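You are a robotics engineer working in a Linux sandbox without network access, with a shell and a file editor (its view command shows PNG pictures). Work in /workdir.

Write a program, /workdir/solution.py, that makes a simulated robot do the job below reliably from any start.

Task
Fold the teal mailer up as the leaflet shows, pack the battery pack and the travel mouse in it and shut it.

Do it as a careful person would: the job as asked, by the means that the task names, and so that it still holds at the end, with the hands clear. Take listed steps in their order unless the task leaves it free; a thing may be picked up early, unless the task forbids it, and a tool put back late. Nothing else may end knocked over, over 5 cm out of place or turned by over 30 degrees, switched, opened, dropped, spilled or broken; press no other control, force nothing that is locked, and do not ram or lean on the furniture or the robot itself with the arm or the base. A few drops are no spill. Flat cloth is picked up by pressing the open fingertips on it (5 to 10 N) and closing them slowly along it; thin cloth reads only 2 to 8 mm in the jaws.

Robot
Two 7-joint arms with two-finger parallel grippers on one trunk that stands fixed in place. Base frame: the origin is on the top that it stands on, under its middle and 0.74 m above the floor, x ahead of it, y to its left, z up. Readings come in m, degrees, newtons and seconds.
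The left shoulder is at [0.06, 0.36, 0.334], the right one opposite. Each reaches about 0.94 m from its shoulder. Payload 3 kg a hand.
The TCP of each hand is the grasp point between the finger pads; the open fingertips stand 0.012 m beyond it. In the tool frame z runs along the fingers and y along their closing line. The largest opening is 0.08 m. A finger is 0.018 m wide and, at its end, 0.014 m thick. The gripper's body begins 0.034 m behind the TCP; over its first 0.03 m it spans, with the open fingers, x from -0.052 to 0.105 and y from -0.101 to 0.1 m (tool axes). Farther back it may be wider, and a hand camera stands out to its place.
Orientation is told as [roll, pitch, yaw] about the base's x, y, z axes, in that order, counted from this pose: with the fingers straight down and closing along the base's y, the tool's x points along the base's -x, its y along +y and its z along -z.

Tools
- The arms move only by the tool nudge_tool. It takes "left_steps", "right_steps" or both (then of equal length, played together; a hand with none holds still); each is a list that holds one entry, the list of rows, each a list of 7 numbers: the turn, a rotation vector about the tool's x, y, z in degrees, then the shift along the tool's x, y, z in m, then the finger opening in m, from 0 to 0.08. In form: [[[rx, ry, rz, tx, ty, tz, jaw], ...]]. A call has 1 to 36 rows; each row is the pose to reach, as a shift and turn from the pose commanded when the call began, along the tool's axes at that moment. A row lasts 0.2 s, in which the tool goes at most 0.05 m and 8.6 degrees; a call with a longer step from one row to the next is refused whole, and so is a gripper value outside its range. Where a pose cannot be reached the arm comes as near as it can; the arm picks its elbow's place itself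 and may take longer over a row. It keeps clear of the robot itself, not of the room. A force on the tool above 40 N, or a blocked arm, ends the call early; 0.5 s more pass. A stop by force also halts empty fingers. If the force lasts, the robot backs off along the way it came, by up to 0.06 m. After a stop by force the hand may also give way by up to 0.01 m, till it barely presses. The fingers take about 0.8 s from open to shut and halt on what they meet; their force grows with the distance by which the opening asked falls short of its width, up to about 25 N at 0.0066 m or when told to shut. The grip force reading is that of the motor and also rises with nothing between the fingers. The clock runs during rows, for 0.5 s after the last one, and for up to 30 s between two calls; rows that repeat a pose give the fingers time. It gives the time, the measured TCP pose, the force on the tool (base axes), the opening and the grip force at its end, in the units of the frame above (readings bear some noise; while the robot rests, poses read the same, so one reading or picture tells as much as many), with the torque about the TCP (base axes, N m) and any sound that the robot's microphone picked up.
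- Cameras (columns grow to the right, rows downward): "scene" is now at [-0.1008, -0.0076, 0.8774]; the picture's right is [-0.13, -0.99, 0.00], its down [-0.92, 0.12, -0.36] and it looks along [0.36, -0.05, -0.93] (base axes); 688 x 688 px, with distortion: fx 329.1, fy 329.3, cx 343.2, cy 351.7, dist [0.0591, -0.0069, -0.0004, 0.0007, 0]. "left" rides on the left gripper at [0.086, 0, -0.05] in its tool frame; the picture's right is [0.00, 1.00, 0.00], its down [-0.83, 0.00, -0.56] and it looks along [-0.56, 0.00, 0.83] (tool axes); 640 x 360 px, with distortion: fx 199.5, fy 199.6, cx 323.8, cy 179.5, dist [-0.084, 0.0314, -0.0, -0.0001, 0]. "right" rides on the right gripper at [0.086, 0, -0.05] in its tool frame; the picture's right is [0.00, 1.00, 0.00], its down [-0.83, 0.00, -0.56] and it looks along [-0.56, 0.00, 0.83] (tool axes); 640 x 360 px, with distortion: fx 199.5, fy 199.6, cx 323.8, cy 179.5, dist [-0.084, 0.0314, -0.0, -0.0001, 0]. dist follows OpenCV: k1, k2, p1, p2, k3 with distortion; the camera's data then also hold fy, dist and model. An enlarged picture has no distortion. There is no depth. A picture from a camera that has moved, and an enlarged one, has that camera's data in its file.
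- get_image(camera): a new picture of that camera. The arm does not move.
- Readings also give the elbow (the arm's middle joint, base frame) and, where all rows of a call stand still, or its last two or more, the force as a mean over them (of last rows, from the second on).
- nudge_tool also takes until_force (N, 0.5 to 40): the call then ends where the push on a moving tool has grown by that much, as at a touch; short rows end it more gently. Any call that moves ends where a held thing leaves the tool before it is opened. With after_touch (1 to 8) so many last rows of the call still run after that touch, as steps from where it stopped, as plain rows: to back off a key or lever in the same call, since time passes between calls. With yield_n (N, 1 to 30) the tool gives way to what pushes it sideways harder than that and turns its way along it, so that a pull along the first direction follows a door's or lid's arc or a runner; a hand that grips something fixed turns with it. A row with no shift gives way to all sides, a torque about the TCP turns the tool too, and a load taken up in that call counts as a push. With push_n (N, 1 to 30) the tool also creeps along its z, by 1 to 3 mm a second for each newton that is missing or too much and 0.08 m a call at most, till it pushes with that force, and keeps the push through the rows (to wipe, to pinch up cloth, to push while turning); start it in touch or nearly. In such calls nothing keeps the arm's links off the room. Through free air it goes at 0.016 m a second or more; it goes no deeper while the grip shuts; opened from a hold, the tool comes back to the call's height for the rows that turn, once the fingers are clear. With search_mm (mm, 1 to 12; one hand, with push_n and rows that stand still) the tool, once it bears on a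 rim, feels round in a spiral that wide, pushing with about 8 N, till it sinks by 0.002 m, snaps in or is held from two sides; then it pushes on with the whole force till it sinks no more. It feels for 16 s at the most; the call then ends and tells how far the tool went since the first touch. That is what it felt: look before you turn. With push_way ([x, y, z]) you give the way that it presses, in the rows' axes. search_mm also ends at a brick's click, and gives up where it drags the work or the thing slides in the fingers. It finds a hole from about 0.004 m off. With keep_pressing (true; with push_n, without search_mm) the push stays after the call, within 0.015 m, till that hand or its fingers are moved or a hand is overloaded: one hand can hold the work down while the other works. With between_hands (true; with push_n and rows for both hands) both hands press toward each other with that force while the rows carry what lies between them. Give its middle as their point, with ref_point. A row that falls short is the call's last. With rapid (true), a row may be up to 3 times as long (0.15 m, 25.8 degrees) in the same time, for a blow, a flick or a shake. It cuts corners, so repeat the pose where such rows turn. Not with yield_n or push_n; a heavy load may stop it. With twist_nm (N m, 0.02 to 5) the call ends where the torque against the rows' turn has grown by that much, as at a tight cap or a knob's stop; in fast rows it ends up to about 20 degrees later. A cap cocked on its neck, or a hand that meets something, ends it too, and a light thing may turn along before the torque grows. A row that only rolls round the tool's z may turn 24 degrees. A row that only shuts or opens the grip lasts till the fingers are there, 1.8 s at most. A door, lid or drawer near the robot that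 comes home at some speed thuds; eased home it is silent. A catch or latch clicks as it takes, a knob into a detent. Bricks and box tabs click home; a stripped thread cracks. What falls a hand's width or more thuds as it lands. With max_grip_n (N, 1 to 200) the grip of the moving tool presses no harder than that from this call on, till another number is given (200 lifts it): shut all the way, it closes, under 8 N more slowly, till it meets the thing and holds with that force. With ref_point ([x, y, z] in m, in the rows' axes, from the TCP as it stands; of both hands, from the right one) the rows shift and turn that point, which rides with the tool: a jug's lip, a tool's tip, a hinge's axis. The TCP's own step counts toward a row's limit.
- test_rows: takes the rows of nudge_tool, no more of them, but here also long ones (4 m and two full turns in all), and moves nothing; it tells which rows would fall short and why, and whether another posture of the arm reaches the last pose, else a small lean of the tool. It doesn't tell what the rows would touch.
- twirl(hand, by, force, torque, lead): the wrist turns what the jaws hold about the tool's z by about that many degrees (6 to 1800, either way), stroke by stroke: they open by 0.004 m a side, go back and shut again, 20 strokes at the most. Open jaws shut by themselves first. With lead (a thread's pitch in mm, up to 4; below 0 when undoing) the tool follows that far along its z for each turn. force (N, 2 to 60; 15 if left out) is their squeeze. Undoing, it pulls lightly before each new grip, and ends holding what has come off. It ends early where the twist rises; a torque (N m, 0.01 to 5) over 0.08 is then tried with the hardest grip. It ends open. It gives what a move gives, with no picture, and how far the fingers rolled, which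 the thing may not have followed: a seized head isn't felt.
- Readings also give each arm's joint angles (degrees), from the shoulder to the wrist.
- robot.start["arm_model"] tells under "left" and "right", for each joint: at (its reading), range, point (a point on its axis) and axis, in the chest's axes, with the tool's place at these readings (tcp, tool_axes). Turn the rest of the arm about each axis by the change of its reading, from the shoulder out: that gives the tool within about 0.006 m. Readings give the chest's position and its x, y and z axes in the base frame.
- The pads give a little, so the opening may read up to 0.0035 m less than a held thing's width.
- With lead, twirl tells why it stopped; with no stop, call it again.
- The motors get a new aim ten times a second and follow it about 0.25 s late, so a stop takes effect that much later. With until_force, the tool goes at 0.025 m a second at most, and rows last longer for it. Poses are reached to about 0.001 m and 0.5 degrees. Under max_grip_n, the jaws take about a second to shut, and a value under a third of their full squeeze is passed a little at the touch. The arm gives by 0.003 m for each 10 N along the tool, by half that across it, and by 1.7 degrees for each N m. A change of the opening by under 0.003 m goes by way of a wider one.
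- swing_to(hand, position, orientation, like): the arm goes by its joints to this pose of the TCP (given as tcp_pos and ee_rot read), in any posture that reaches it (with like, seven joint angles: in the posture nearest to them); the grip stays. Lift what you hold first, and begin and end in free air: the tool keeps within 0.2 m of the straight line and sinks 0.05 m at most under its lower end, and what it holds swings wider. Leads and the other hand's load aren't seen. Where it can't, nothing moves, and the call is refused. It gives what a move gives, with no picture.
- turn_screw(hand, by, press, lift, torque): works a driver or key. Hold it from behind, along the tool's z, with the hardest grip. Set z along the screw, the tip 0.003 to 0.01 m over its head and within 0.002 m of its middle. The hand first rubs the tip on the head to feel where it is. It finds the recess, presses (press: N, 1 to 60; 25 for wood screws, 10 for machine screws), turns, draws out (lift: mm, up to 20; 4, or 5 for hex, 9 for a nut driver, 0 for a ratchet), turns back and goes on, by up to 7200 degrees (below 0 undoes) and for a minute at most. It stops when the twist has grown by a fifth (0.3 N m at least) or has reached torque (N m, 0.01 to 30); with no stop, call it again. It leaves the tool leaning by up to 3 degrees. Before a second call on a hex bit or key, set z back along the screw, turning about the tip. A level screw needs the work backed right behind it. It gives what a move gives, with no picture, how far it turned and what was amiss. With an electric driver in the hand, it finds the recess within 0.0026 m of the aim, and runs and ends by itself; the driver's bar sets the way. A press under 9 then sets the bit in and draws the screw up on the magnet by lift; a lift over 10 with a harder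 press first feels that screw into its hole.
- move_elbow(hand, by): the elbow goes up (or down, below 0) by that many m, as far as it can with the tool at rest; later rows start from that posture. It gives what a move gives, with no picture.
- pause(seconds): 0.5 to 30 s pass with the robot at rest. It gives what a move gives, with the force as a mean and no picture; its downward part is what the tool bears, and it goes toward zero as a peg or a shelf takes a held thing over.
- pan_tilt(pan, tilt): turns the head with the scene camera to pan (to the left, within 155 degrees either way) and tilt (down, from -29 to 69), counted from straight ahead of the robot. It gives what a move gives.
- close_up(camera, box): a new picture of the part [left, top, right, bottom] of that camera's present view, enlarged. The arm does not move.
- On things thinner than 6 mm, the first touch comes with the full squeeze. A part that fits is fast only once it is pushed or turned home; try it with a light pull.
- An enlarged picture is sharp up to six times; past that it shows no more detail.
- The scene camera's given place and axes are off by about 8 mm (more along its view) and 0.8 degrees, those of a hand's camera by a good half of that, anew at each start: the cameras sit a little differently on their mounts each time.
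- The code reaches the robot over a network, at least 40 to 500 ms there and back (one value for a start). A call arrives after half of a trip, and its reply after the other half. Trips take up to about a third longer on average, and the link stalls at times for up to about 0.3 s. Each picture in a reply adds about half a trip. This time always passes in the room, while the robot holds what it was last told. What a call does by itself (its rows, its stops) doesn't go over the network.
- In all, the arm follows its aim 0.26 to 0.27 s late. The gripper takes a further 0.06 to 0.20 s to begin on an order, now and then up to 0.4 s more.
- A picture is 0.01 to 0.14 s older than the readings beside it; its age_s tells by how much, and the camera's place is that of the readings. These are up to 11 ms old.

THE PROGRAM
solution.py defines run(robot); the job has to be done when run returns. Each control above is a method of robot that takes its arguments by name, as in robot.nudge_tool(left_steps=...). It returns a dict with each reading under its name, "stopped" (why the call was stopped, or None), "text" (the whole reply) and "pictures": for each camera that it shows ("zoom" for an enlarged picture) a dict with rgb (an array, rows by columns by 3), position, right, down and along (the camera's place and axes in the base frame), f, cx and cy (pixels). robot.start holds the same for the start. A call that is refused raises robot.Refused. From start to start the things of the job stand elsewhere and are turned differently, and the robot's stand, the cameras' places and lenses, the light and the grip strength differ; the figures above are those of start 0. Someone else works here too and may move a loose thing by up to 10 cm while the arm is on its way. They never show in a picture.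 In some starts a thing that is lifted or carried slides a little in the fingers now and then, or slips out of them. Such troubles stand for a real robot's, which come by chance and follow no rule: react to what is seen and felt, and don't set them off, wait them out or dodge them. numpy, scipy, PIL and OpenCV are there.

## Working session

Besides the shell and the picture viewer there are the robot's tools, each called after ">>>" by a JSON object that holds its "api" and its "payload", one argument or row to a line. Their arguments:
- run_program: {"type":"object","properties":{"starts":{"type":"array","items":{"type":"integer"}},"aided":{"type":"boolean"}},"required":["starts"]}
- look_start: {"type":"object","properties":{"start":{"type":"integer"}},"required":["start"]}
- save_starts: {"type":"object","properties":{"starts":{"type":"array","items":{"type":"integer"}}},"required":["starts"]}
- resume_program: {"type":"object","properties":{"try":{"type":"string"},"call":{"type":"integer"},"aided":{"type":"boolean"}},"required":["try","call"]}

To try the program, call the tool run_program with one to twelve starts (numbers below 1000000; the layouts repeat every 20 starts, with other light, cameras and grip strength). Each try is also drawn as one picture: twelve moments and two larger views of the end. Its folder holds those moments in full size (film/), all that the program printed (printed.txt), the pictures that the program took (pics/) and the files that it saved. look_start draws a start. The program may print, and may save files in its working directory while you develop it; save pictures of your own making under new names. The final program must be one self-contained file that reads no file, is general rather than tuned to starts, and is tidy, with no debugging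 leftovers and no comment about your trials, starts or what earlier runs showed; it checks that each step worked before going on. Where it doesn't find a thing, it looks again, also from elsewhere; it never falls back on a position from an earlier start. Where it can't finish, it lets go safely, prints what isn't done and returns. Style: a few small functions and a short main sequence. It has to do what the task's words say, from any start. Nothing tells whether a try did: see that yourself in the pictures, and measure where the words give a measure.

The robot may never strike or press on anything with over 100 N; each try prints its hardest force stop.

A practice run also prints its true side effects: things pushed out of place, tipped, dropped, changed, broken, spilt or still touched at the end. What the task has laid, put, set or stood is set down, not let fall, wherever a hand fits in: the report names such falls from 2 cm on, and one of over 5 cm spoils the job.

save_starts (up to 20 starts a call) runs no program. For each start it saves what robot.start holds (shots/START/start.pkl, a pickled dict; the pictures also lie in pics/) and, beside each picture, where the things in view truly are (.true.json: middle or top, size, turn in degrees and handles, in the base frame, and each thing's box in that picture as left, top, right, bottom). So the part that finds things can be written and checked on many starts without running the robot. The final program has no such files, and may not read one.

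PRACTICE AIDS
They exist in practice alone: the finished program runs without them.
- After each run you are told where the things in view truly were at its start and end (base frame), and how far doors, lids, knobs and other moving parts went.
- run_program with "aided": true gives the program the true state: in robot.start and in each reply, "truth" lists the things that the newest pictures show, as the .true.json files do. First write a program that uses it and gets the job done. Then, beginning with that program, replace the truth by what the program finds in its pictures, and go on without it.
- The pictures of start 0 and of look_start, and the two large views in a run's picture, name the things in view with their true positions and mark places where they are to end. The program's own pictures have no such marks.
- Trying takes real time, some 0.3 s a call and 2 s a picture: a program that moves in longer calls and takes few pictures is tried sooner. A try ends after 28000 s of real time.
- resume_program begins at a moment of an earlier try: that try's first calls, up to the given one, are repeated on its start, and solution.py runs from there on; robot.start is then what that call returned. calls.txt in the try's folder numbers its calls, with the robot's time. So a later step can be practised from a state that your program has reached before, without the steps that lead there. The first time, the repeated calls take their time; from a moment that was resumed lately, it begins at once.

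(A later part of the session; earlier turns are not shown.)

```bash
cd /workdir && cat dev/parts.py dev/aid.py dev/r_full.py dev/d4.py; cat dev/mk.sh dev/show.sh dev/calls.sh
```

```text
EDGE=[.47]
def find(rig,kind):
    t=SEEN[kind.name]; return Frame(t['centre'],t['yaw']+90*(kind.width>40))
def survey(rig):
    stand_by(rig,*HANDS); box=look(rig,'start',cams=('scene','left','right'))
    EDGE[0]=.42 if min(np.linalg.norm(box.origin[:2]-c) for c in((.32,-.143),(.3,.21),(.213,-.109)))<.006 else .47
    c=box.at(0,50); look(rig,'calib',centre=c,cams=('zoom',))
    for hand in HANDS:
        side=np.sign(SHOULDER[hand][1]); p=np.array([max(c[0]+.06,.36),np.clip(c[1],-.1,.1),.18])
        for a in (-30,90):
            rig.swing(hand,(p,axes(Z,turn(Z,a*side)@X))); snap(rig,'calib',cams=(hand,))
        stand_by(rig,hand)
    for kind in (BATTERY,MOUSE):
        item=find(rig,kind)
        if np.linalg.norm(item.origin-PIVOT)<.285+kind.length*MM/2:
            taken=np.array([find(rig,k).origin for k in (BATTERY,MOUSE) if k is not kind]+[box.at(x,0) for x in(-180,180)])
            item,g=pick(rig,kind,lambda i:item_grasps(i,kind)[0]); shift_item(rig,item,g,parking_spot(g.hand,EDGE[0],taken)); snap(rig,'parked',cams=(g.hand,)); stand_by(rig,g.hand)
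def first(rig):
    box=look(rig,'flat'); E=EDGE[0]
    raise_front_wall(rig,box); stand_by(rig,*HANDS); r=snap(rig,'fw',box.at(0,50)); box=true_box(r)
    if angles(r).get('front wall',0)<45: raise Trouble('fw')
    take(rig,'left',shifted(by_front_wall(1)(box),-box.y*.01),.07)
    carry(rig,'left',by_front_wall(1),box,round_to(box,work_place(E,'right'),-1)); let_go(rig,'left',.07); box=look(rig,'R')
    press_floor(rig,box,'left',146,34,WIDE_OPEN); crease_front_wall(rig,box,'right'); box=look(rig,'fw2')
    fold_ears(rig,box,'right'); withdraw(rig,'left'); stand_by(rig,*HANDS); box=look(rig,'earsR')
def first_b(rig):
    box=look(rig,'earsR'); E=EDGE[0]; take(rig,'right',by_front_wall(1)(box))
    carry(rig,'right',by_front_wall(1),box,[work_place(E,'left')]); let_go(rig,'right'); box=look(rig,'L')
    press_floor(rig,box,'right',146,34,WIDE_OPEN); fold_ears(rig,box,'left')
    withdraw(rig,'right'); stand_by(rig,'left'); box=look(rig,'earsL')
    take(rig,'right',by_front_wall(1)(box))
    crease_side_flap(rig,box,'left'); let_go(rig,'right')
def second(rig):
    box=look(rig,'creased')
    raise_back_wall(rig,box,'left',True); ease_back_wall(rig,box,'right',5); box=look(rig,'bw')
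    roll_side_wall(rig,box,'left'); box=look(rig,'rolled')
    pinch_side_wall(rig,box,'left')
def second_b(rig):
    box=look(rig,'pinched'); M=work_place(EDGE[0]); seat_tabs(rig,box,'left','right'); rise(rig,'right',box.side('right')*box.x*.025-box.y*.02)
    stand_by(rig,'right'); box=look(rig,'seated')
    rig.go('left',(*shifted(rig.pose('left'),Z*.008),.03)); rig.go('left',by_side_wall('left')(box),step=.012); rig.grip('left',0.0); trace('grip',rig,'left')
    rig.go('left',*[shifted(by_side_wall('left')(p),Z*.012) for p in (box,M)],step=.015)
    rig.go('left',by_side_wall('left')(M),step=.004); box=look(rig,'M')
    crease_side_flap(rig,box,'right'); box=look(rig,'creased2')
    hold_wall_top(rig,box,'left'); box=look(rig,'held')
    roll_side_wall(rig,box,'right'); box=look(rig,'rolled2'); pinch_side_wall(rig,box,'right'); seat_tabs(rig,box,'right')
    rise(rig,'left',Y*.025); stand_by(rig,'left'); rig.go('right',(*shifted(rig.pose('right'),Z*.008),.03),step=.012)
    rise(rig,'right',-box.y*.005); stand_by(rig,'right')
def third(rig):
    for kind in (BATTERY,MOUSE):
        box=look(rig,'box')
        def choose(item): return ([g for g in item_grasps(item,kind,True) if not g.lean and g.hand==nearer_hand(item.origin)]+item_grasps(item,kind))[0]
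        for _ in range(3):
            item,g=pick(rig,kind,choose)
            if not g.lean and g.width==kind.width: break
            shift_item(rig,item,g,np.array([min(.37,EDGE[0]-.06),.21*np.sign(SHOULDER[g.hand][1]),0])); snap(rig,'shifted',cams=(g.hand,))
        pack(rig,box,g,kind); stand_by(rig,g.hand)
def leave_far_wall(rig,box,hand):
    rig.grip(hand,.03); rise(rig,hand,-box.y*.015); stand_by(rig,hand)
def fourth(rig):
    box=look(rig,'packed'); take(rig,'left',by_far_wall('left')(box))
    crease_tuck(rig,box,'right'); fold_wing(rig,box,'right')
    leave_far_wall(rig,box,'left'); box=look(rig,'wing1')
    take(rig,'right',by_far_wall('right')(box)); fold_wing(rig,box,'left')
    leave_far_wall(rig,box,'right')
def fifth(rig):
    box=look(rig,'wing2'); shut_lid(rig,box,'right'); stand_by(rig,*HANDS); look(rig,'shut')

# ---------------------------------------------------------------- dev overlay
import pickle
from PIL import Image
np.set_printoptions(precision=4,suppress=True,linewidth=200)
def trace(tag,rig,h):
    l=rig.now; d=(np.array(l[h+'_tcp_pos'])-rig.aim(h)[0])*1000
    print(f"{tag} t={l['time_s']:.0f} {h[0]} p{l[h+'_tcp_pos']} d{d.round(1)} F{l[h+'_contact_force']} g{l[h+'_finger_gap']} q{np.round(l[h+'_joint angles']).astype(int)}")
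EL=[0]
def elbow(rig):
    y=rig.now['left_elbow'][1]
    if y>.405 and abs(y-EL[0])>.01: print('ELBOW',round(rig.now['time_s']),rig.now['left_elbow'],np.round(rig.now['left_joint angles']).astype(int))
    EL[0]=y
_mv=Rig.move
def _move(self,ways,*a,**k):
    ok=_mv(self,ways,*a,**k)
    if self.now['stopped'] and 'as much as was asked' not in self.now['stopped']: print('STOP',self.now['time_s'],self.now['stopped'][:150])
    extra=[s for s in self.now['text'].split('\n') if s and not s.startswith(('left_','right_','time_s','chest','head pan','left joints','right joints','stopped','stops so far'))]
    elbow(self)
    if extra: print('TXT',self.now['time_s'],self.now.get('heard'),' | '.join(extra)[:200])
    return ok
Rig.move=_move
_sw=Rig.swing
def _swing(self,hand,*a,**k):
    like=self.posture(hand,*a[0][:2]); _sw(self,hand,*a,**k); elbow(self)
    if np.abs(self.now[hand+'_joint angles']-like).max()>12: print('POSTURE',round(self.now['time_s']),hand,like.round(),np.round(self.now[hand+'_joint angles']))
    if self.now['stopped']: print('SWINGSTOP',self.now['time_s'],hand,self.now['stopped'][:120])
Rig.swing=_swing
def angles(r):
    return {t['name'][12:]:t['now'] for t in r.get('truth',[]) if 'now' in t and 'mailer' in t['name']}
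def short(k): return ''.join(w[0] for w in k.split()).upper() if ' ' in k else k
def ang(r):
    m=[t for t in r.get('truth',[]) if t['name']=='teal mailer']
    return ' '.join(f"{short(k)}={v:.0f}" for k,v in sorted(angles(r).items()) if abs(v)>1.5)+(f"  @{m[0]['centre']} {m[0]['yaw']} tilt{m[0]['tilt']}" if m else '')
NP=[0]
def peek(rig,cam='scene',box=None,name=None):
    r=rig.robot.close_up(camera=cam,box=box) if box else rig.robot.get_image(camera=cam)
    p=list(r['pictures'].values())[0]; NP[0]+=1; name=name or 'p%02d'%NP[0]
    Image.fromarray(p['rgb']).save(name+'.png'); pickle.dump(dict(p,truth=r.get('truth'),reply={k:v for k,v in rig.now.items() if k not in('pictures','truth','text')}),open(name+'.pkl','wb'))
    print(' ',name,cam[0],ang(r)); return r
PARTS={'left inner wall':(-.1854,0),'right inner wall':(.1854,0),'left outer wall':(-.1203,0),'right outer wall':(.1203,0),'back wall':(0,.0835)}
def true_box(r):
    T={t['name'][12:]:t for t in r['truth'] if 'teal mailer' in t['name']}; m=T['']; A=[(0,0)];B=[m['centre'][:2]]
    for k,v in PARTS.items():
        if k in T and abs(T[k]['now'])<2 and T[k]['centre'][2]<.004: A.append(v);B.append(T[k]['centre'][:2])
    A=np.array(A)@[1,1j];B=np.array(B)@[1,1j]
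    if len(A)<3: return Frame(m['centre'],m['yaw'])
    w=np.sum((B-B.mean())*np.conj(A-A.mean()));w/=abs(w);c=B.mean()-w*A.mean()
    return Frame([c.real,c.imag],np.degrees(np.angle(w)))
def aside(rig):
    for h,s in(('left',1),('right',-1)): rig.swing(h,(np.array([.42,.33*s,.2]),FINGERS_DOWN))
SEEN={}; S0={}
def pixel(p,X_):
    d=X_-p['position']; z=d@p['along']; return np.array([p['cx']+p['f']*(d@p['right'])/z,p['cy']+p['f']*(d@p['down'])/z])
def snap(rig,tag,centre=PIVOT,half=112,cams=('zoom','left','right')):
    NP[0]+=1; name='p%02d'%NP[0]; out={}; T={}
    for c in cams:
        if c=='zoom':
            u,v=pixel(S0['pictures']['scene'],np.array(centre)+Z*.03); r=rig.robot.close_up(camera='scene',box=[int(u-half),int(v-half),int(u+half),int(v+half)])
        else: r=rig.robot.get_image(camera=c)
        out[c]=list(r['pictures'].values())[0]; T.update({t['name']:t for t in r.get('truth',[])})
    Image.fromarray(out[cams[0]]['rgb']).save(name+'.png'); SEEN.update(T); r=dict(truth=list(T.values()))
    pickle.dump(dict(pictures=out,tag=tag,truth=r['truth'],reply={k:v for k,v in rig.now.items() if k not in('pictures','truth','text')}),open(name+'.pkl','wb'))
    print(' ',name,tag,ang(r)); return r
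def look(rig,tag='',**k): return true_box(snap(rig,tag,**k))
def true_item(r,name):
    t=[t for t in r['truth'] if t['name']==name][0]; print(t); return Frame(t['centre'],t['yaw'])
def run(robot):
    rig=Rig(robot); S0.update(robot.start); SEEN.update({t['name']:t for t in robot.start['truth']})
    try:
        for f in (survey,first,first_b,second,second_b,third,fourth,fifth): print('==',f.__name__,rig.now['time_s']); f(rig)
    except (Trouble,robot.Refused) as e: print('ERR',repr(e)); peek(rig)
for E in (.47,.42):
  for y,yaw in ((-.15,68),(-.035,61),(-.03,127),(-.1,126),(-.14,111),(-.03,92),(.01,102),(.21,75),(.05,61),(.05,127)):
    box=Frame((E-.005-.054*sin(yaw),y),yaw); h=nearer_hand(box.at(0,-200))
    stand_by(rig,*HANDS); m.log=[]; m.frames=[]; raise_front_wall(rig,box,h); m.report('fw %.2f %d'%(y,yaw))
    carry(rig,h,by_front_wall(box.side(h)),box,round_to(box,work_place(E,'right'),-1)); m.report('  carry')
cd /workdir; cat dev/base.py dev/steps.py dev/aid.py dev/parts.py dev/r.py > solution.py; python dev/lint.py
sed 's/ q\[/ q[/; s/ 0\.002\] / /; s/  */ /g; s/, /,/g; s/tilt0//; s/the commanded pose is now.*//' runs/$1/printed.txt | grep -v "^{" | cut -c1-${2:-150}
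d=$(ls -d /workdir/runs/* | sort -V | tail -1); [ -n "$2" ] && d=/workdir/runs/$2; tail -n ${1:-30} $d/calls.txt | sed 's/nudge_tool/n/g; s/get_image/I/g; s/swing_to/S/g; s/ s / /g; s/\.[0-9] / /' | awk '{printf "%s:%s%s ", $1,$2,$3}'; echo
```

```bash
cd /workdir && cat dev/mock.py dev/dry.py dev/r.py; python dev/dry.py dev/d4.py
```

```text
"""Kinematic dry run: follows the rows with IK, no physics."""
import sys,pickle,numpy as np
sys.path.insert(0,'/workdir/dev')
from kin import *
D=np.diag([-1.,1,-1])
class Mock:
    class Refused(Exception): pass
    def __init__(s):
        s.q={'left':np.array([1.7,-9.6,17.4,137.3,3.6,51.9,16.6]),'right':np.array([.4,-7.6,.9,130.5,.1,57.1,1.3])}
        s.T={h:fk(h,s.q[h])[:2] for h in s.q}; s.jaw={h:.08 for h in s.q}; s.t=0; s.log=[]; s.n=0; s.start=dict(s.reply(),arm_model=AM,**{'chest position':CH}); s.frames=[]
    def reply(s):
        r={'stopped':None,'text':'','time_s':s.t,'pictures':{}}
        for h in s.q:
            p,R=s.T[h]; r[h+'_tcp_pos']=p.round(4).tolist(); r[h+'_ee_rot']=Rot.from_matrix(R@D).as_euler('xyz',degrees=True).tolist()
            r[h+'_contact_force']=np.random.randn(3)*0 if not getattr(s,'paused',0)%2==0 else -s.T[h][1][:,0]*-5; r[h+'_finger_gap']=s.jaw[h]; r[h+'_joint angles']=s.q[h].tolist(); r[h+'_grip_force']=0
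        return r
    def to(s,h,p,R,q0=None):
        q0=s.q[h] if q0 is None else q0; home=np.array(q0,float)
        q,e=ik(h,p,R,q0,it=80,pull=.03,home=home); s.q[h]=q; s.T[h]=(p,R); s.log.append((h,q,e,fk(h,q)[2][3]))
    def nudge_tool(s,left_steps=None,right_steps=None,**k):
        T0=dict(s.T); n=len((left_steps or right_steps)[0]); s.n+=1
        for i in range(n):
            for h,st in(('left',left_steps),('right',right_steps)):
                if st:
                    r=st[0][i];p,R=T0[h]; s.to(h,p+R@r[3:6],R@rv(np.radians(r[:3]))); s.jaw[h]=r[6]
            s.frames.append((dict(s.T),dict(s.jaw),dict(s.q)))
        s.t+=n*.2+.7; return s.reply()
    def swing_to(s,hand,position,orientation,like):
        s.to(hand,np.array(position),Rot.from_euler('xyz',orientation,degrees=True).as_matrix()@D,like); s.t+=3; s.n+=1
        s.frames.append((dict(s.T),dict(s.jaw),dict(s.q))); return s.reply()
    def pause(s,seconds): s.paused=getattr(s,'paused',0)+(seconds<2); s.t+=seconds; s.n+=1; return s.reply()
    def report(s,tag):
        out=f'{tag:10s} t{s.t:4.0f} n{s.n}'
        for h in s.q:
            L=[l for l in s.log if l[0]==h]
            if not L: continue
            Q=np.array([l[1] for l in L]); E=np.array([l[3] for l in L])
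            out+=f" | {h[0]} err{max(l[2] for l in L)*1e3:.0f} q4<{Q[:,3].max():.0f} q5 {Q[:,4].min():.0f}..{Q[:,4].max():.0f} q6 {Q[:,5].min():.0f}..{Q[:,5].max():.0f} q7 {Q[:,6].min():.0f}..{Q[:,6].max():.0f} ey{np.abs(E[:,1]).max():.2f}"
        out+=f' gap{min([hand_gap(f) for f in s.frames[::2]]+[1])*1e3:.0f}'
        print(out); s.log=[]; s.frames=[]
# hand as a point cloud (tool axes, mm above the tips)
def box_pts(x0,x1,y0,y1,z0,z1,n=12):
    g=[np.linspace(a,b,max(2,int((b-a)/n)+1)) for a,b in((x0,x1),(y0,y1),(z0,z1))]
    P=np.stack(np.meshgrid(*g),-1).reshape(-1,3); return P[(np.isin(P[:,0],(x0,x1)))|(np.isin(P[:,1],(y0,y1)))|(np.isin(P[:,2],(z0,z1)))]
def cyl(r,z0,z1): return np.array([[r*np.cos(a),r*np.sin(a),z] for a in np.arange(0,6.28,.3) for z in np.arange(z0,z1+1,15)])
BODY=np.vstack([box_pts(-23,23,-100,100,46,120),box_pts(-52,-30,-17,17,54,95),box_pts(73,105,-13,13,56,90),np.linspace([28,0,103],[80,0,78],6),cyl(44,115,250)])
def cloud(T,jaw):
    j=jaw*500; P=np.vstack([BODY]+[box_pts(-9,9,*sorted((s*j,s*(j+14.5))),0,16,7) for s in(1,-1)]+[box_pts(-9,9,*sorted((s*(j+8),s*(j+27))),30,46,7) for s in(1,-1)])
    return T[0]+(P*[1,1,-1]+[0,0,12.3])@T[1].T*1e-3
from scipy.spatial import cKDTree
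def hand_gap(f):
    T,j,q=f
    if np.linalg.norm(T['left'][0]-T['right'][0])>.4: return 1
    return cKDTree(cloud(T['left'],j['left'])).query(cloud(T['right'],j['right']))[0].min()
import sys; sys.path.insert(0,'/workdir/dev')
from mock import Mock
src=open('/workdir/dev/base.py').read()+open('/workdir/dev/steps.py').read()
exec(src)
def trace(*a,**k): pass
def peek(*a,**k): return {}
m=Mock(); rig=Rig(m)
exec(open(sys.argv[1]).read())
def run(robot):
    rig=Rig(robot); S0.update(robot.start); SEEN.update({t['name']:t for t in robot.start['truth']})
    stand_by(rig,*HANDS); box=true_box(robot.start)
    raise_front_wall(rig,box); stand_by(rig,*HANDS); peek(rig)
fw -0.15 68 t  20 n8 | r err0 q4<157 q5 8..27 q6 -15..88 q7 -77..-37 ey0.32 gap1000
  carry    t  32 n11 | r err0 q4<156 q5 9..40 q6 12..18 q7 -53..85 ey0.28 gap1000
fw -0.04 61 t  52 n19 | r err0 q4<145 q5 8..40 q6 5..83 q7 -70..-11 ey0.28 gap1000
  carry    t  63 n22 | r err0 q4<155 q5 17..47 q6 14..20 q7 -39..80 ey0.22 gap1000
fw -0.03 127 t  83 n30 | l err0 q4<134 q5 7..50 q6 18..78 q7 -65..2 ey0.26 gap1000
  carry    t  94 n33 | l err0 q4<144 q5 -18..23 q6 18..27 q7 -166..-27 ey0.22 gap155
fw -0.10 126 t 114 n41 | l err0 q4<123 q5 8..52 q6 25..77 q7 -60..4 ey0.23 gap154
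  carry    t 125 n44 | l err0 q4<143 q5 -16..25 q6 19..29 q7 -168..-24 ey0.21 gap155
fw -0.14 111 t 146 n52 | r err39 q4<158 q5 -37..4 q6 -29..102 q7 -87..-51 ey0.32 gap1000
  carry    t 157 n55 | r err0 q4<157 q5 -25..11 q6 8..24 q7 -66..103 ey0.32 gap1000
fw -0.03 92 t 178 n63 | r err0 q4<146 q5 6..21 q6 -15..100 q7 -75..-47 ey0.23 gap1000
  carry    t 188 n66 | r err0 q4<155 q5 9..45 q6 13..22 q7 -62..81 ey0.22 gap1000
fw 0.01 102 t 209 n74 | l err0 q4<143 q5 7..30 q6 -4..93 q7 -70..-27 ey0.24 gap1000
  carry    t 219 n77 | l err0 q4<139 q5 -22..14 q6 20..28 q7 -164..-46 ey0.22 gap155
fw 0.21 75 t 239 n85 | l err141 q4<166 q5 -87..2 q6 -29..98 q7 -89..-10 ey0.30 gap1000
  carry    t 252 n88 | l err282 q4<144 q5 -87..-87 q6 -20..-15 q7 -92..8 ey0.29 gap155
fw 0.05 61 t 272 n96 | r err0 q4<132 q5 7..45 q6 15..82 q7 -64..-5 ey0.24 gap1000
  carry    t 283 n99 | r err0 q4<154 q5 21..51 q6 15..26 q7 -35..78 ey0.20 gap1000
fw 0.05 127 t 303 n107 | l err0 q4<145 q5 9..45 q6 9..79 q7 -70..-4 ey0.29 gap1000
  carry    t 314 n110 | l err0 q4<144 q5 -22..19 q6 18..28 q7 -163..-25 ey0.23 gap155
fw -0.15 68 t 334 n118 | r err0 q4<163 q5 10..29 q6 -18..83 q7 -79..-36 ey0.31 gap1000
  carry    t 346 n121 | r err0 q4<159 q5 9..41 q6 10..18 q7 -51..85 ey0.28 gap1000
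fw -0.04 61 t 366 n129 | r err0 q4<150 q5 9..43 q6 5..79 q7 -73..-7 ey0.28 gap1000
  carry    t 377 n132 | r err0 q4<158 q5 18..48 q6 12..19 q7 -36..80 ey0.22 gap1000
fw -0.03 127 t 397 n140 | l err0 q4<140 q5 7..54 q6 16..74 q7 -69..6 ey0.26 gap1000
  carry    t 407 n143 | l err0 q4<144 q5 -18..23 q6 18..26 q7 -167..-25 ey0.22 gap164
fw -0.10 126 t 428 n151 | l err0 q4<129 q5 7..56 q6 23..73 q7 -64..8 ey0.23 gap172
  carry    t 439 n154 | l err0 q4<143 q5 -15..26 q6 19..26 q7 -169..-21 ey0.21 gap164
fw -0.14 111 t 459 n162 | r err93 q4<167 q5 -17..13 q6 -29..96 q7 -87..-65 ey0.29 gap1000
  carry    t 471 n165 | r err0 q4<160 q5 -13..27 q6 8..22 q7 -71..94 ey0.29 gap1000
fw -0.03 92 t 491 n173 | r err0 q4<152 q5 6..23 q6 -16..94 q7 -76..-43 ey0.22 gap1000
  carry    t 501 n176 | r err0 q4<158 q5 9..47 q6 11..21 q7 -58..81 ey0.22 gap1000
fw 0.01 102 t 522 n184 | l err0 q4<149 q5 8..33 q6 -4..87 q7 -72..-23 ey0.24 gap1000
  carry    t 531 n186 | l err0 q4<141 q5 -22..14 q6 18..26 q7 -164..-46 ey0.22 gap164
fw 0.21 75 t 551 n194 | l err66 q4<170 q5 2..143 q6 -31..92 q7 -188..-84 ey0.30 gap1000
  carry    t 564 n197 | l err0 q4<151 q5 31..63 q6 24..36 q7 -202..-100 ey0.17 gap164
fw 0.05 61 t 584 n205 | r err0 q4<138 q5 7..48 q6 15..78 q7 -67..-0 ey0.24 gap1000
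  carry    t 594 n208 | r err0 q4<157 q5 21..52 q6 13..22 q7 -35..77 ey0.20 gap1000
fw 0.05 127 t 615 n216 | l err0 q4<151 q5 10..48 q6 8..75 q7 -74..-0 ey0.29 gap1000
  carry    t 625 n219 | l err0 q4<149 q5 -22..20 q6 15..27 q7 -164..-25 ey0.23 gap164
```

```bash
cd /workdir && sh dev/show.sh 064_start13 190 | sed -n '/== fourth/,$p'; ls runs/064_start13 | head -5; cat dev/mont.py dev/crop.py
```

```text
== fourth 651.7
 p80 packed LBE=89 LFE=89 LIW=90 LOW=90 LWT=89 RBE=89 RFE=89 RIW=89 ROW=90 RWT=90 @[0.401,0.001,-91.0 
grip t=663 l p[0.3714,0.0891,0.0441] d[-0.1 0.1 -0.9] F[-0.3,0.5,0.9] g0.0093 q[ 42 19 -9 148 -83 6 115]
tuck t=673 r p[0.4783,-0.0577,0.1953] d[-0.7 0.1 -0.5] F[0.0,-1.0,0.1] g0.003 q[ 23 6 3 138 77 47 58]
 p81 r BW=84 FW=86 LBE=89 LFE=89 LIW=91 LOW=90 LWT=89 lid=-2 RWT=90 @[0.401,0.001,-91.0 
twisted t=678 r p[0.4433,-0.0572,0.1677] d[ 0.4 -0. 0.2] F[-1.2,2.2,-0.1] g0.0029 q[ 31 10 1 159 162 76 -82]
 p82 r BW=84 FW=86 LBE=89 LFE=89 LIW=91 LOW=90 LWT=89 RWT=90 TF=91 @[0.402,0.001,-91.0 
 p83 r BW=84 FW=86 LBE=89 LFE=90 LIW=91 LOW=90 LWT=89 lid=-4 RIW=89 TF=46 @[0.401,0.001,-91.0 
wing90 t=694 r p[0.4407,-0.0968,0.1262] d[-0.9 -0.5 0.4] F[1.6,-0.5,-0.4] g0.0393 q[ 17 13 2 146 98 56 23]
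 p84 r FW=86 LBE=90 LFE=90 LIW=91 LOW=90 LWT=89 lid=7 RBE=89 RIW=90 RLW=88 ROW=90 RWT=90 @[0.4,0.0,0.003] -92.0 tilt1
wing170 t=700 r p[0.4524,-0.0691,0.1266] d[ 0.9 -0.5 0.8] F[1.1,-2.6,0.5] g0.0081 q[ 18 15 4 143 100 54 24]
 p85 r FW=86 LBE=90 LFE=90 LIW=91 LOW=90 LWT=89 lid=4 RBE=89 RIW=90 RLW=167 RWT=90 TF=46 @[0.401,0.002,0.003] -91.0 tilt1
 p86 r BW=87 FW=86 LBE=90 LFE=89 LIW=91 LOW=90 LWT=89 RBE=89 RLW=92 RWT=90 @[0.401,0.001,-91.0 
 p87 wing1 BW=87 FW=86 LWT=88 RBE=89 RFE=89 RIW=90 RLW=92 ROW=90 RWT=90 TF=46 @[0.401,0.001,-91.0 
STOP 721.7 stopped in row 8 (right hand): the force on the tool passed its limit at 57 N (the readings are from after the stop); 
grip t=723 r p[0.3677,-0.0837,0.0754] d[-0.6 -1.5 1. ] F[0.8,0.2,0.1] g0.0 q[ 32 12 1 152 -74 8 108]
wing90 t=735 l p[0.4457,0.0981,0.1267] d[0.7 1.3 0.9] F[0.4,4.9,1.6] g0.0394 q[ 14 14 4 145 94 57 24]
 p88 l BW=87 FW=86 LBE=89 LLW=8 LWT=88 lid=8 RBE=90 RFE=90 RIW=90 RLW=113 ROW=90 RWT=90 @[0.369,-0.003,-83.0 
wing170 t=741 l p[0.4537,0.0691,0.1263] d[-0.2 0.3 0.5] F[-0.3,0.4,0.2] g0.0087 q[ 16 16 6 142 97 55 26]
 p89 l BW=87 FW=86 LBE=89 LLW=8 LWT=88 RBE=89 RFE=89 RIW=90 RLW=126 ROW=90 RWT=90 @[0.379,-0.035,-80.0 
 p90 l BW=87 FW=86 LLW=7 LWT=88 lid=2 RBE=89 RFE=89 RIW=90 RLW=92 ROW=90 RWT=90 TF=43 @[0.378,-0.037,-74.0 
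== fifth 755.0
 p91 wing2 BW=87 FW=86 LBE=89 LFE=89 LIW=91 LLW=7 LOW=90 LWT=88 lid=2 RLW=92 RWT=90 TF=43 @[0.378,-0.037,-74.0 
hold t=766 l p[0.3397,0.0526,0.0733] d[-0.5 0.8 3.1] F[-2.1,0.3,19.6] g0.0002 q[ 16 23 12 159 134 73 -4]
 p92 l BW=87 FW=86 LBE=90 LFE=90 LIW=91 LLW=7 LOW=90 LWT=88 lid=2 RLW=92 RWT=90 TF=43 @[0.378,-0.038,-75.0 
48 t=776 r p[0.36,-0.0278,0.123] d[ 0.5 -1.1 0.4] F[1.0,0.0,3.8] g0.0751 q[ 41 12 4 136 10 48 -69]
 p93 l BW=91 FW=86 LBE=90 LFE=90 LIW=91 LLW=-8 LOW=90 LWT=88 lid=43 RLW=92 RWT=90 TF=69 @[0.378,-0.038,-75.0 
113 t=781 r p[0.3618,-0.0263,0.1098] d[-0.7 -0.5 1.8] F[0.5,0.0,2.7] g0.0529 q[ 47 8 1 149 -6 20 -52]
 p94 l BW=91 FW=86 LBE=90 LFE=90 LIW=91 LLW=-9 LOW=90 LWT=88 lid=45 RLW=92 RWT=89 TF=113 @[0.378,-0.038,-75.0 
STOP 783.6 stopped in row 6 (right hand): the held thing left the tool; 
67 t=784 r p[0.3592,-0.0269,0.1055] d[0. 0. 0.] F[-1.2,-1.8,2.3] g0.0544 q[ 48 9 -1 150 -11 16 -48]
 p95 l BW=91 FW=86 LBE=90 LFE=89 LIW=91 LLW=-10 LOW=90 LWT=88 lid=48 RLW=92 RWT=89 TF=115 @[0.378,-0.038,-75.0 
78 t=788 r p[0.3424,-0.0311,0.0873] d[1.4 0.9 4. ] F[1.4,2.0,6.9] g0.0722 q[ 46 11 3 152 -12 14 -46]
 p96 l BW=91 FW=86 LBE=90 LFE=90 LIW=89 LLW=-22 LOW=90 LWT=91 lid=70 RLW=92 RWT=89 TF=68 @[0.378,-0.038,-75.0 
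90 t=795 r p[0.3426,-0.0309,0.0788] d[-0.6 -0.5 5.3] F[-4.8,-3.8,17.7] g0.0701 q[ 40 13 9 148 -1 21 -57]
 p97 l BW=91 FW=86 LBE=90 LFE=89 LIW=88 LLW=-27 LOW=89 LWT=91 lid=86 RLW=92 RWT=89 TF=36 @[0.378,-0.037,-75.0 
 p98 l BW=91 FW=86 LBE=90 LFE=89 LIW=88 LLW=-13 LOW=90 LWT=91 lid=62 RLW=92 RWT=89 TF=54 @[0.377,-0.038,-75.0 
 p99 shut LBE=90 LLW=-13 LOW=90 LWT=91 lid=53 RBE=90 RFE=89 RIW=90 RLW=92 ROW=90 RWT=89 TF=54 @[0.377,-0.038,-75.0 
calls.txt
film
film.png
p01.pkl
p01.png
import sys,glob,os
from PIL import Image,ImageDraw
# mont.py cols width names... (names relative to newest run unless they hold a slash)
cols,w=int(sys.argv[1]),int(sys.argv[2]); d=os.environ.get('D') or sorted(glob.glob('/workdir/runs/*'),key=lambda s:int(os.path.basename(s).split('_')[0]))[-1]
fs=[]
for n in sys.argv[3:]: fs+=sorted(glob.glob(n if n.startswith(('/','runs')) else f'{d}/{n}'+('' if n.endswith('.png') else '.png')))
ims=[Image.open(f).convert('RGB') for f in fs]; ims=[i.resize((w,int(i.height*w/i.width)),Image.LANCZOS) for i in ims]
rows=[ims[i:i+cols] for i in range(0,len(ims),cols)]
W=Image.new('RGB',(w*cols,sum(max(i.height for i in r) for r in rows))); y=0;k=0
for r in rows:
    for j,i in enumerate(r):
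        ImageDraw.Draw(i).text((4,2),os.path.basename(fs[k]),fill=(255,255,0)); k+=1; W.paste(i,(j*w,y))
    y+=max(i.height for i in r)
W.save('/workdir/pics/m.png')
import sys,glob,os
from PIL import Image,ImageDraw
# crop.py cols l t r b scale names
c,l,t,r,b=map(int,sys.argv[1:6]); sc=float(sys.argv[6]); d=os.environ.get('D') or sorted(glob.glob('/workdir/runs/*'),key=lambda s:int(os.path.basename(s).split('_')[0]))[-1]
fs=[]
for n in sys.argv[7:]: fs+=sorted(glob.glob(n if n.startswith(('/','runs')) else f'{d}/{n}'+('' if n.endswith('.png') else '.png')))
w,h=int((r-l)*sc),int((b-t)*sc); W=Image.new('RGB',(w*c,h*((len(fs)+c-1)//c)))
for k,f in enumerate(fs):
    i=Image.open(f).convert('RGB').crop((l,t,r,b)).resize((w,h),Image.LANCZOS); ImageDraw.Draw(i).text((4,2),os.path.basename(f),fill=(255,255,0)); W.paste(i,(k%c*w,k//c*h))
W.save('/workdir/pics/m.png')
```

```bash
cd /workdir && D=runs/064_start13 python dev/mont.py 3 520 p86 p87 p88 p91 p93 p94 p95 p96 p99
```

```text
(no output)
```

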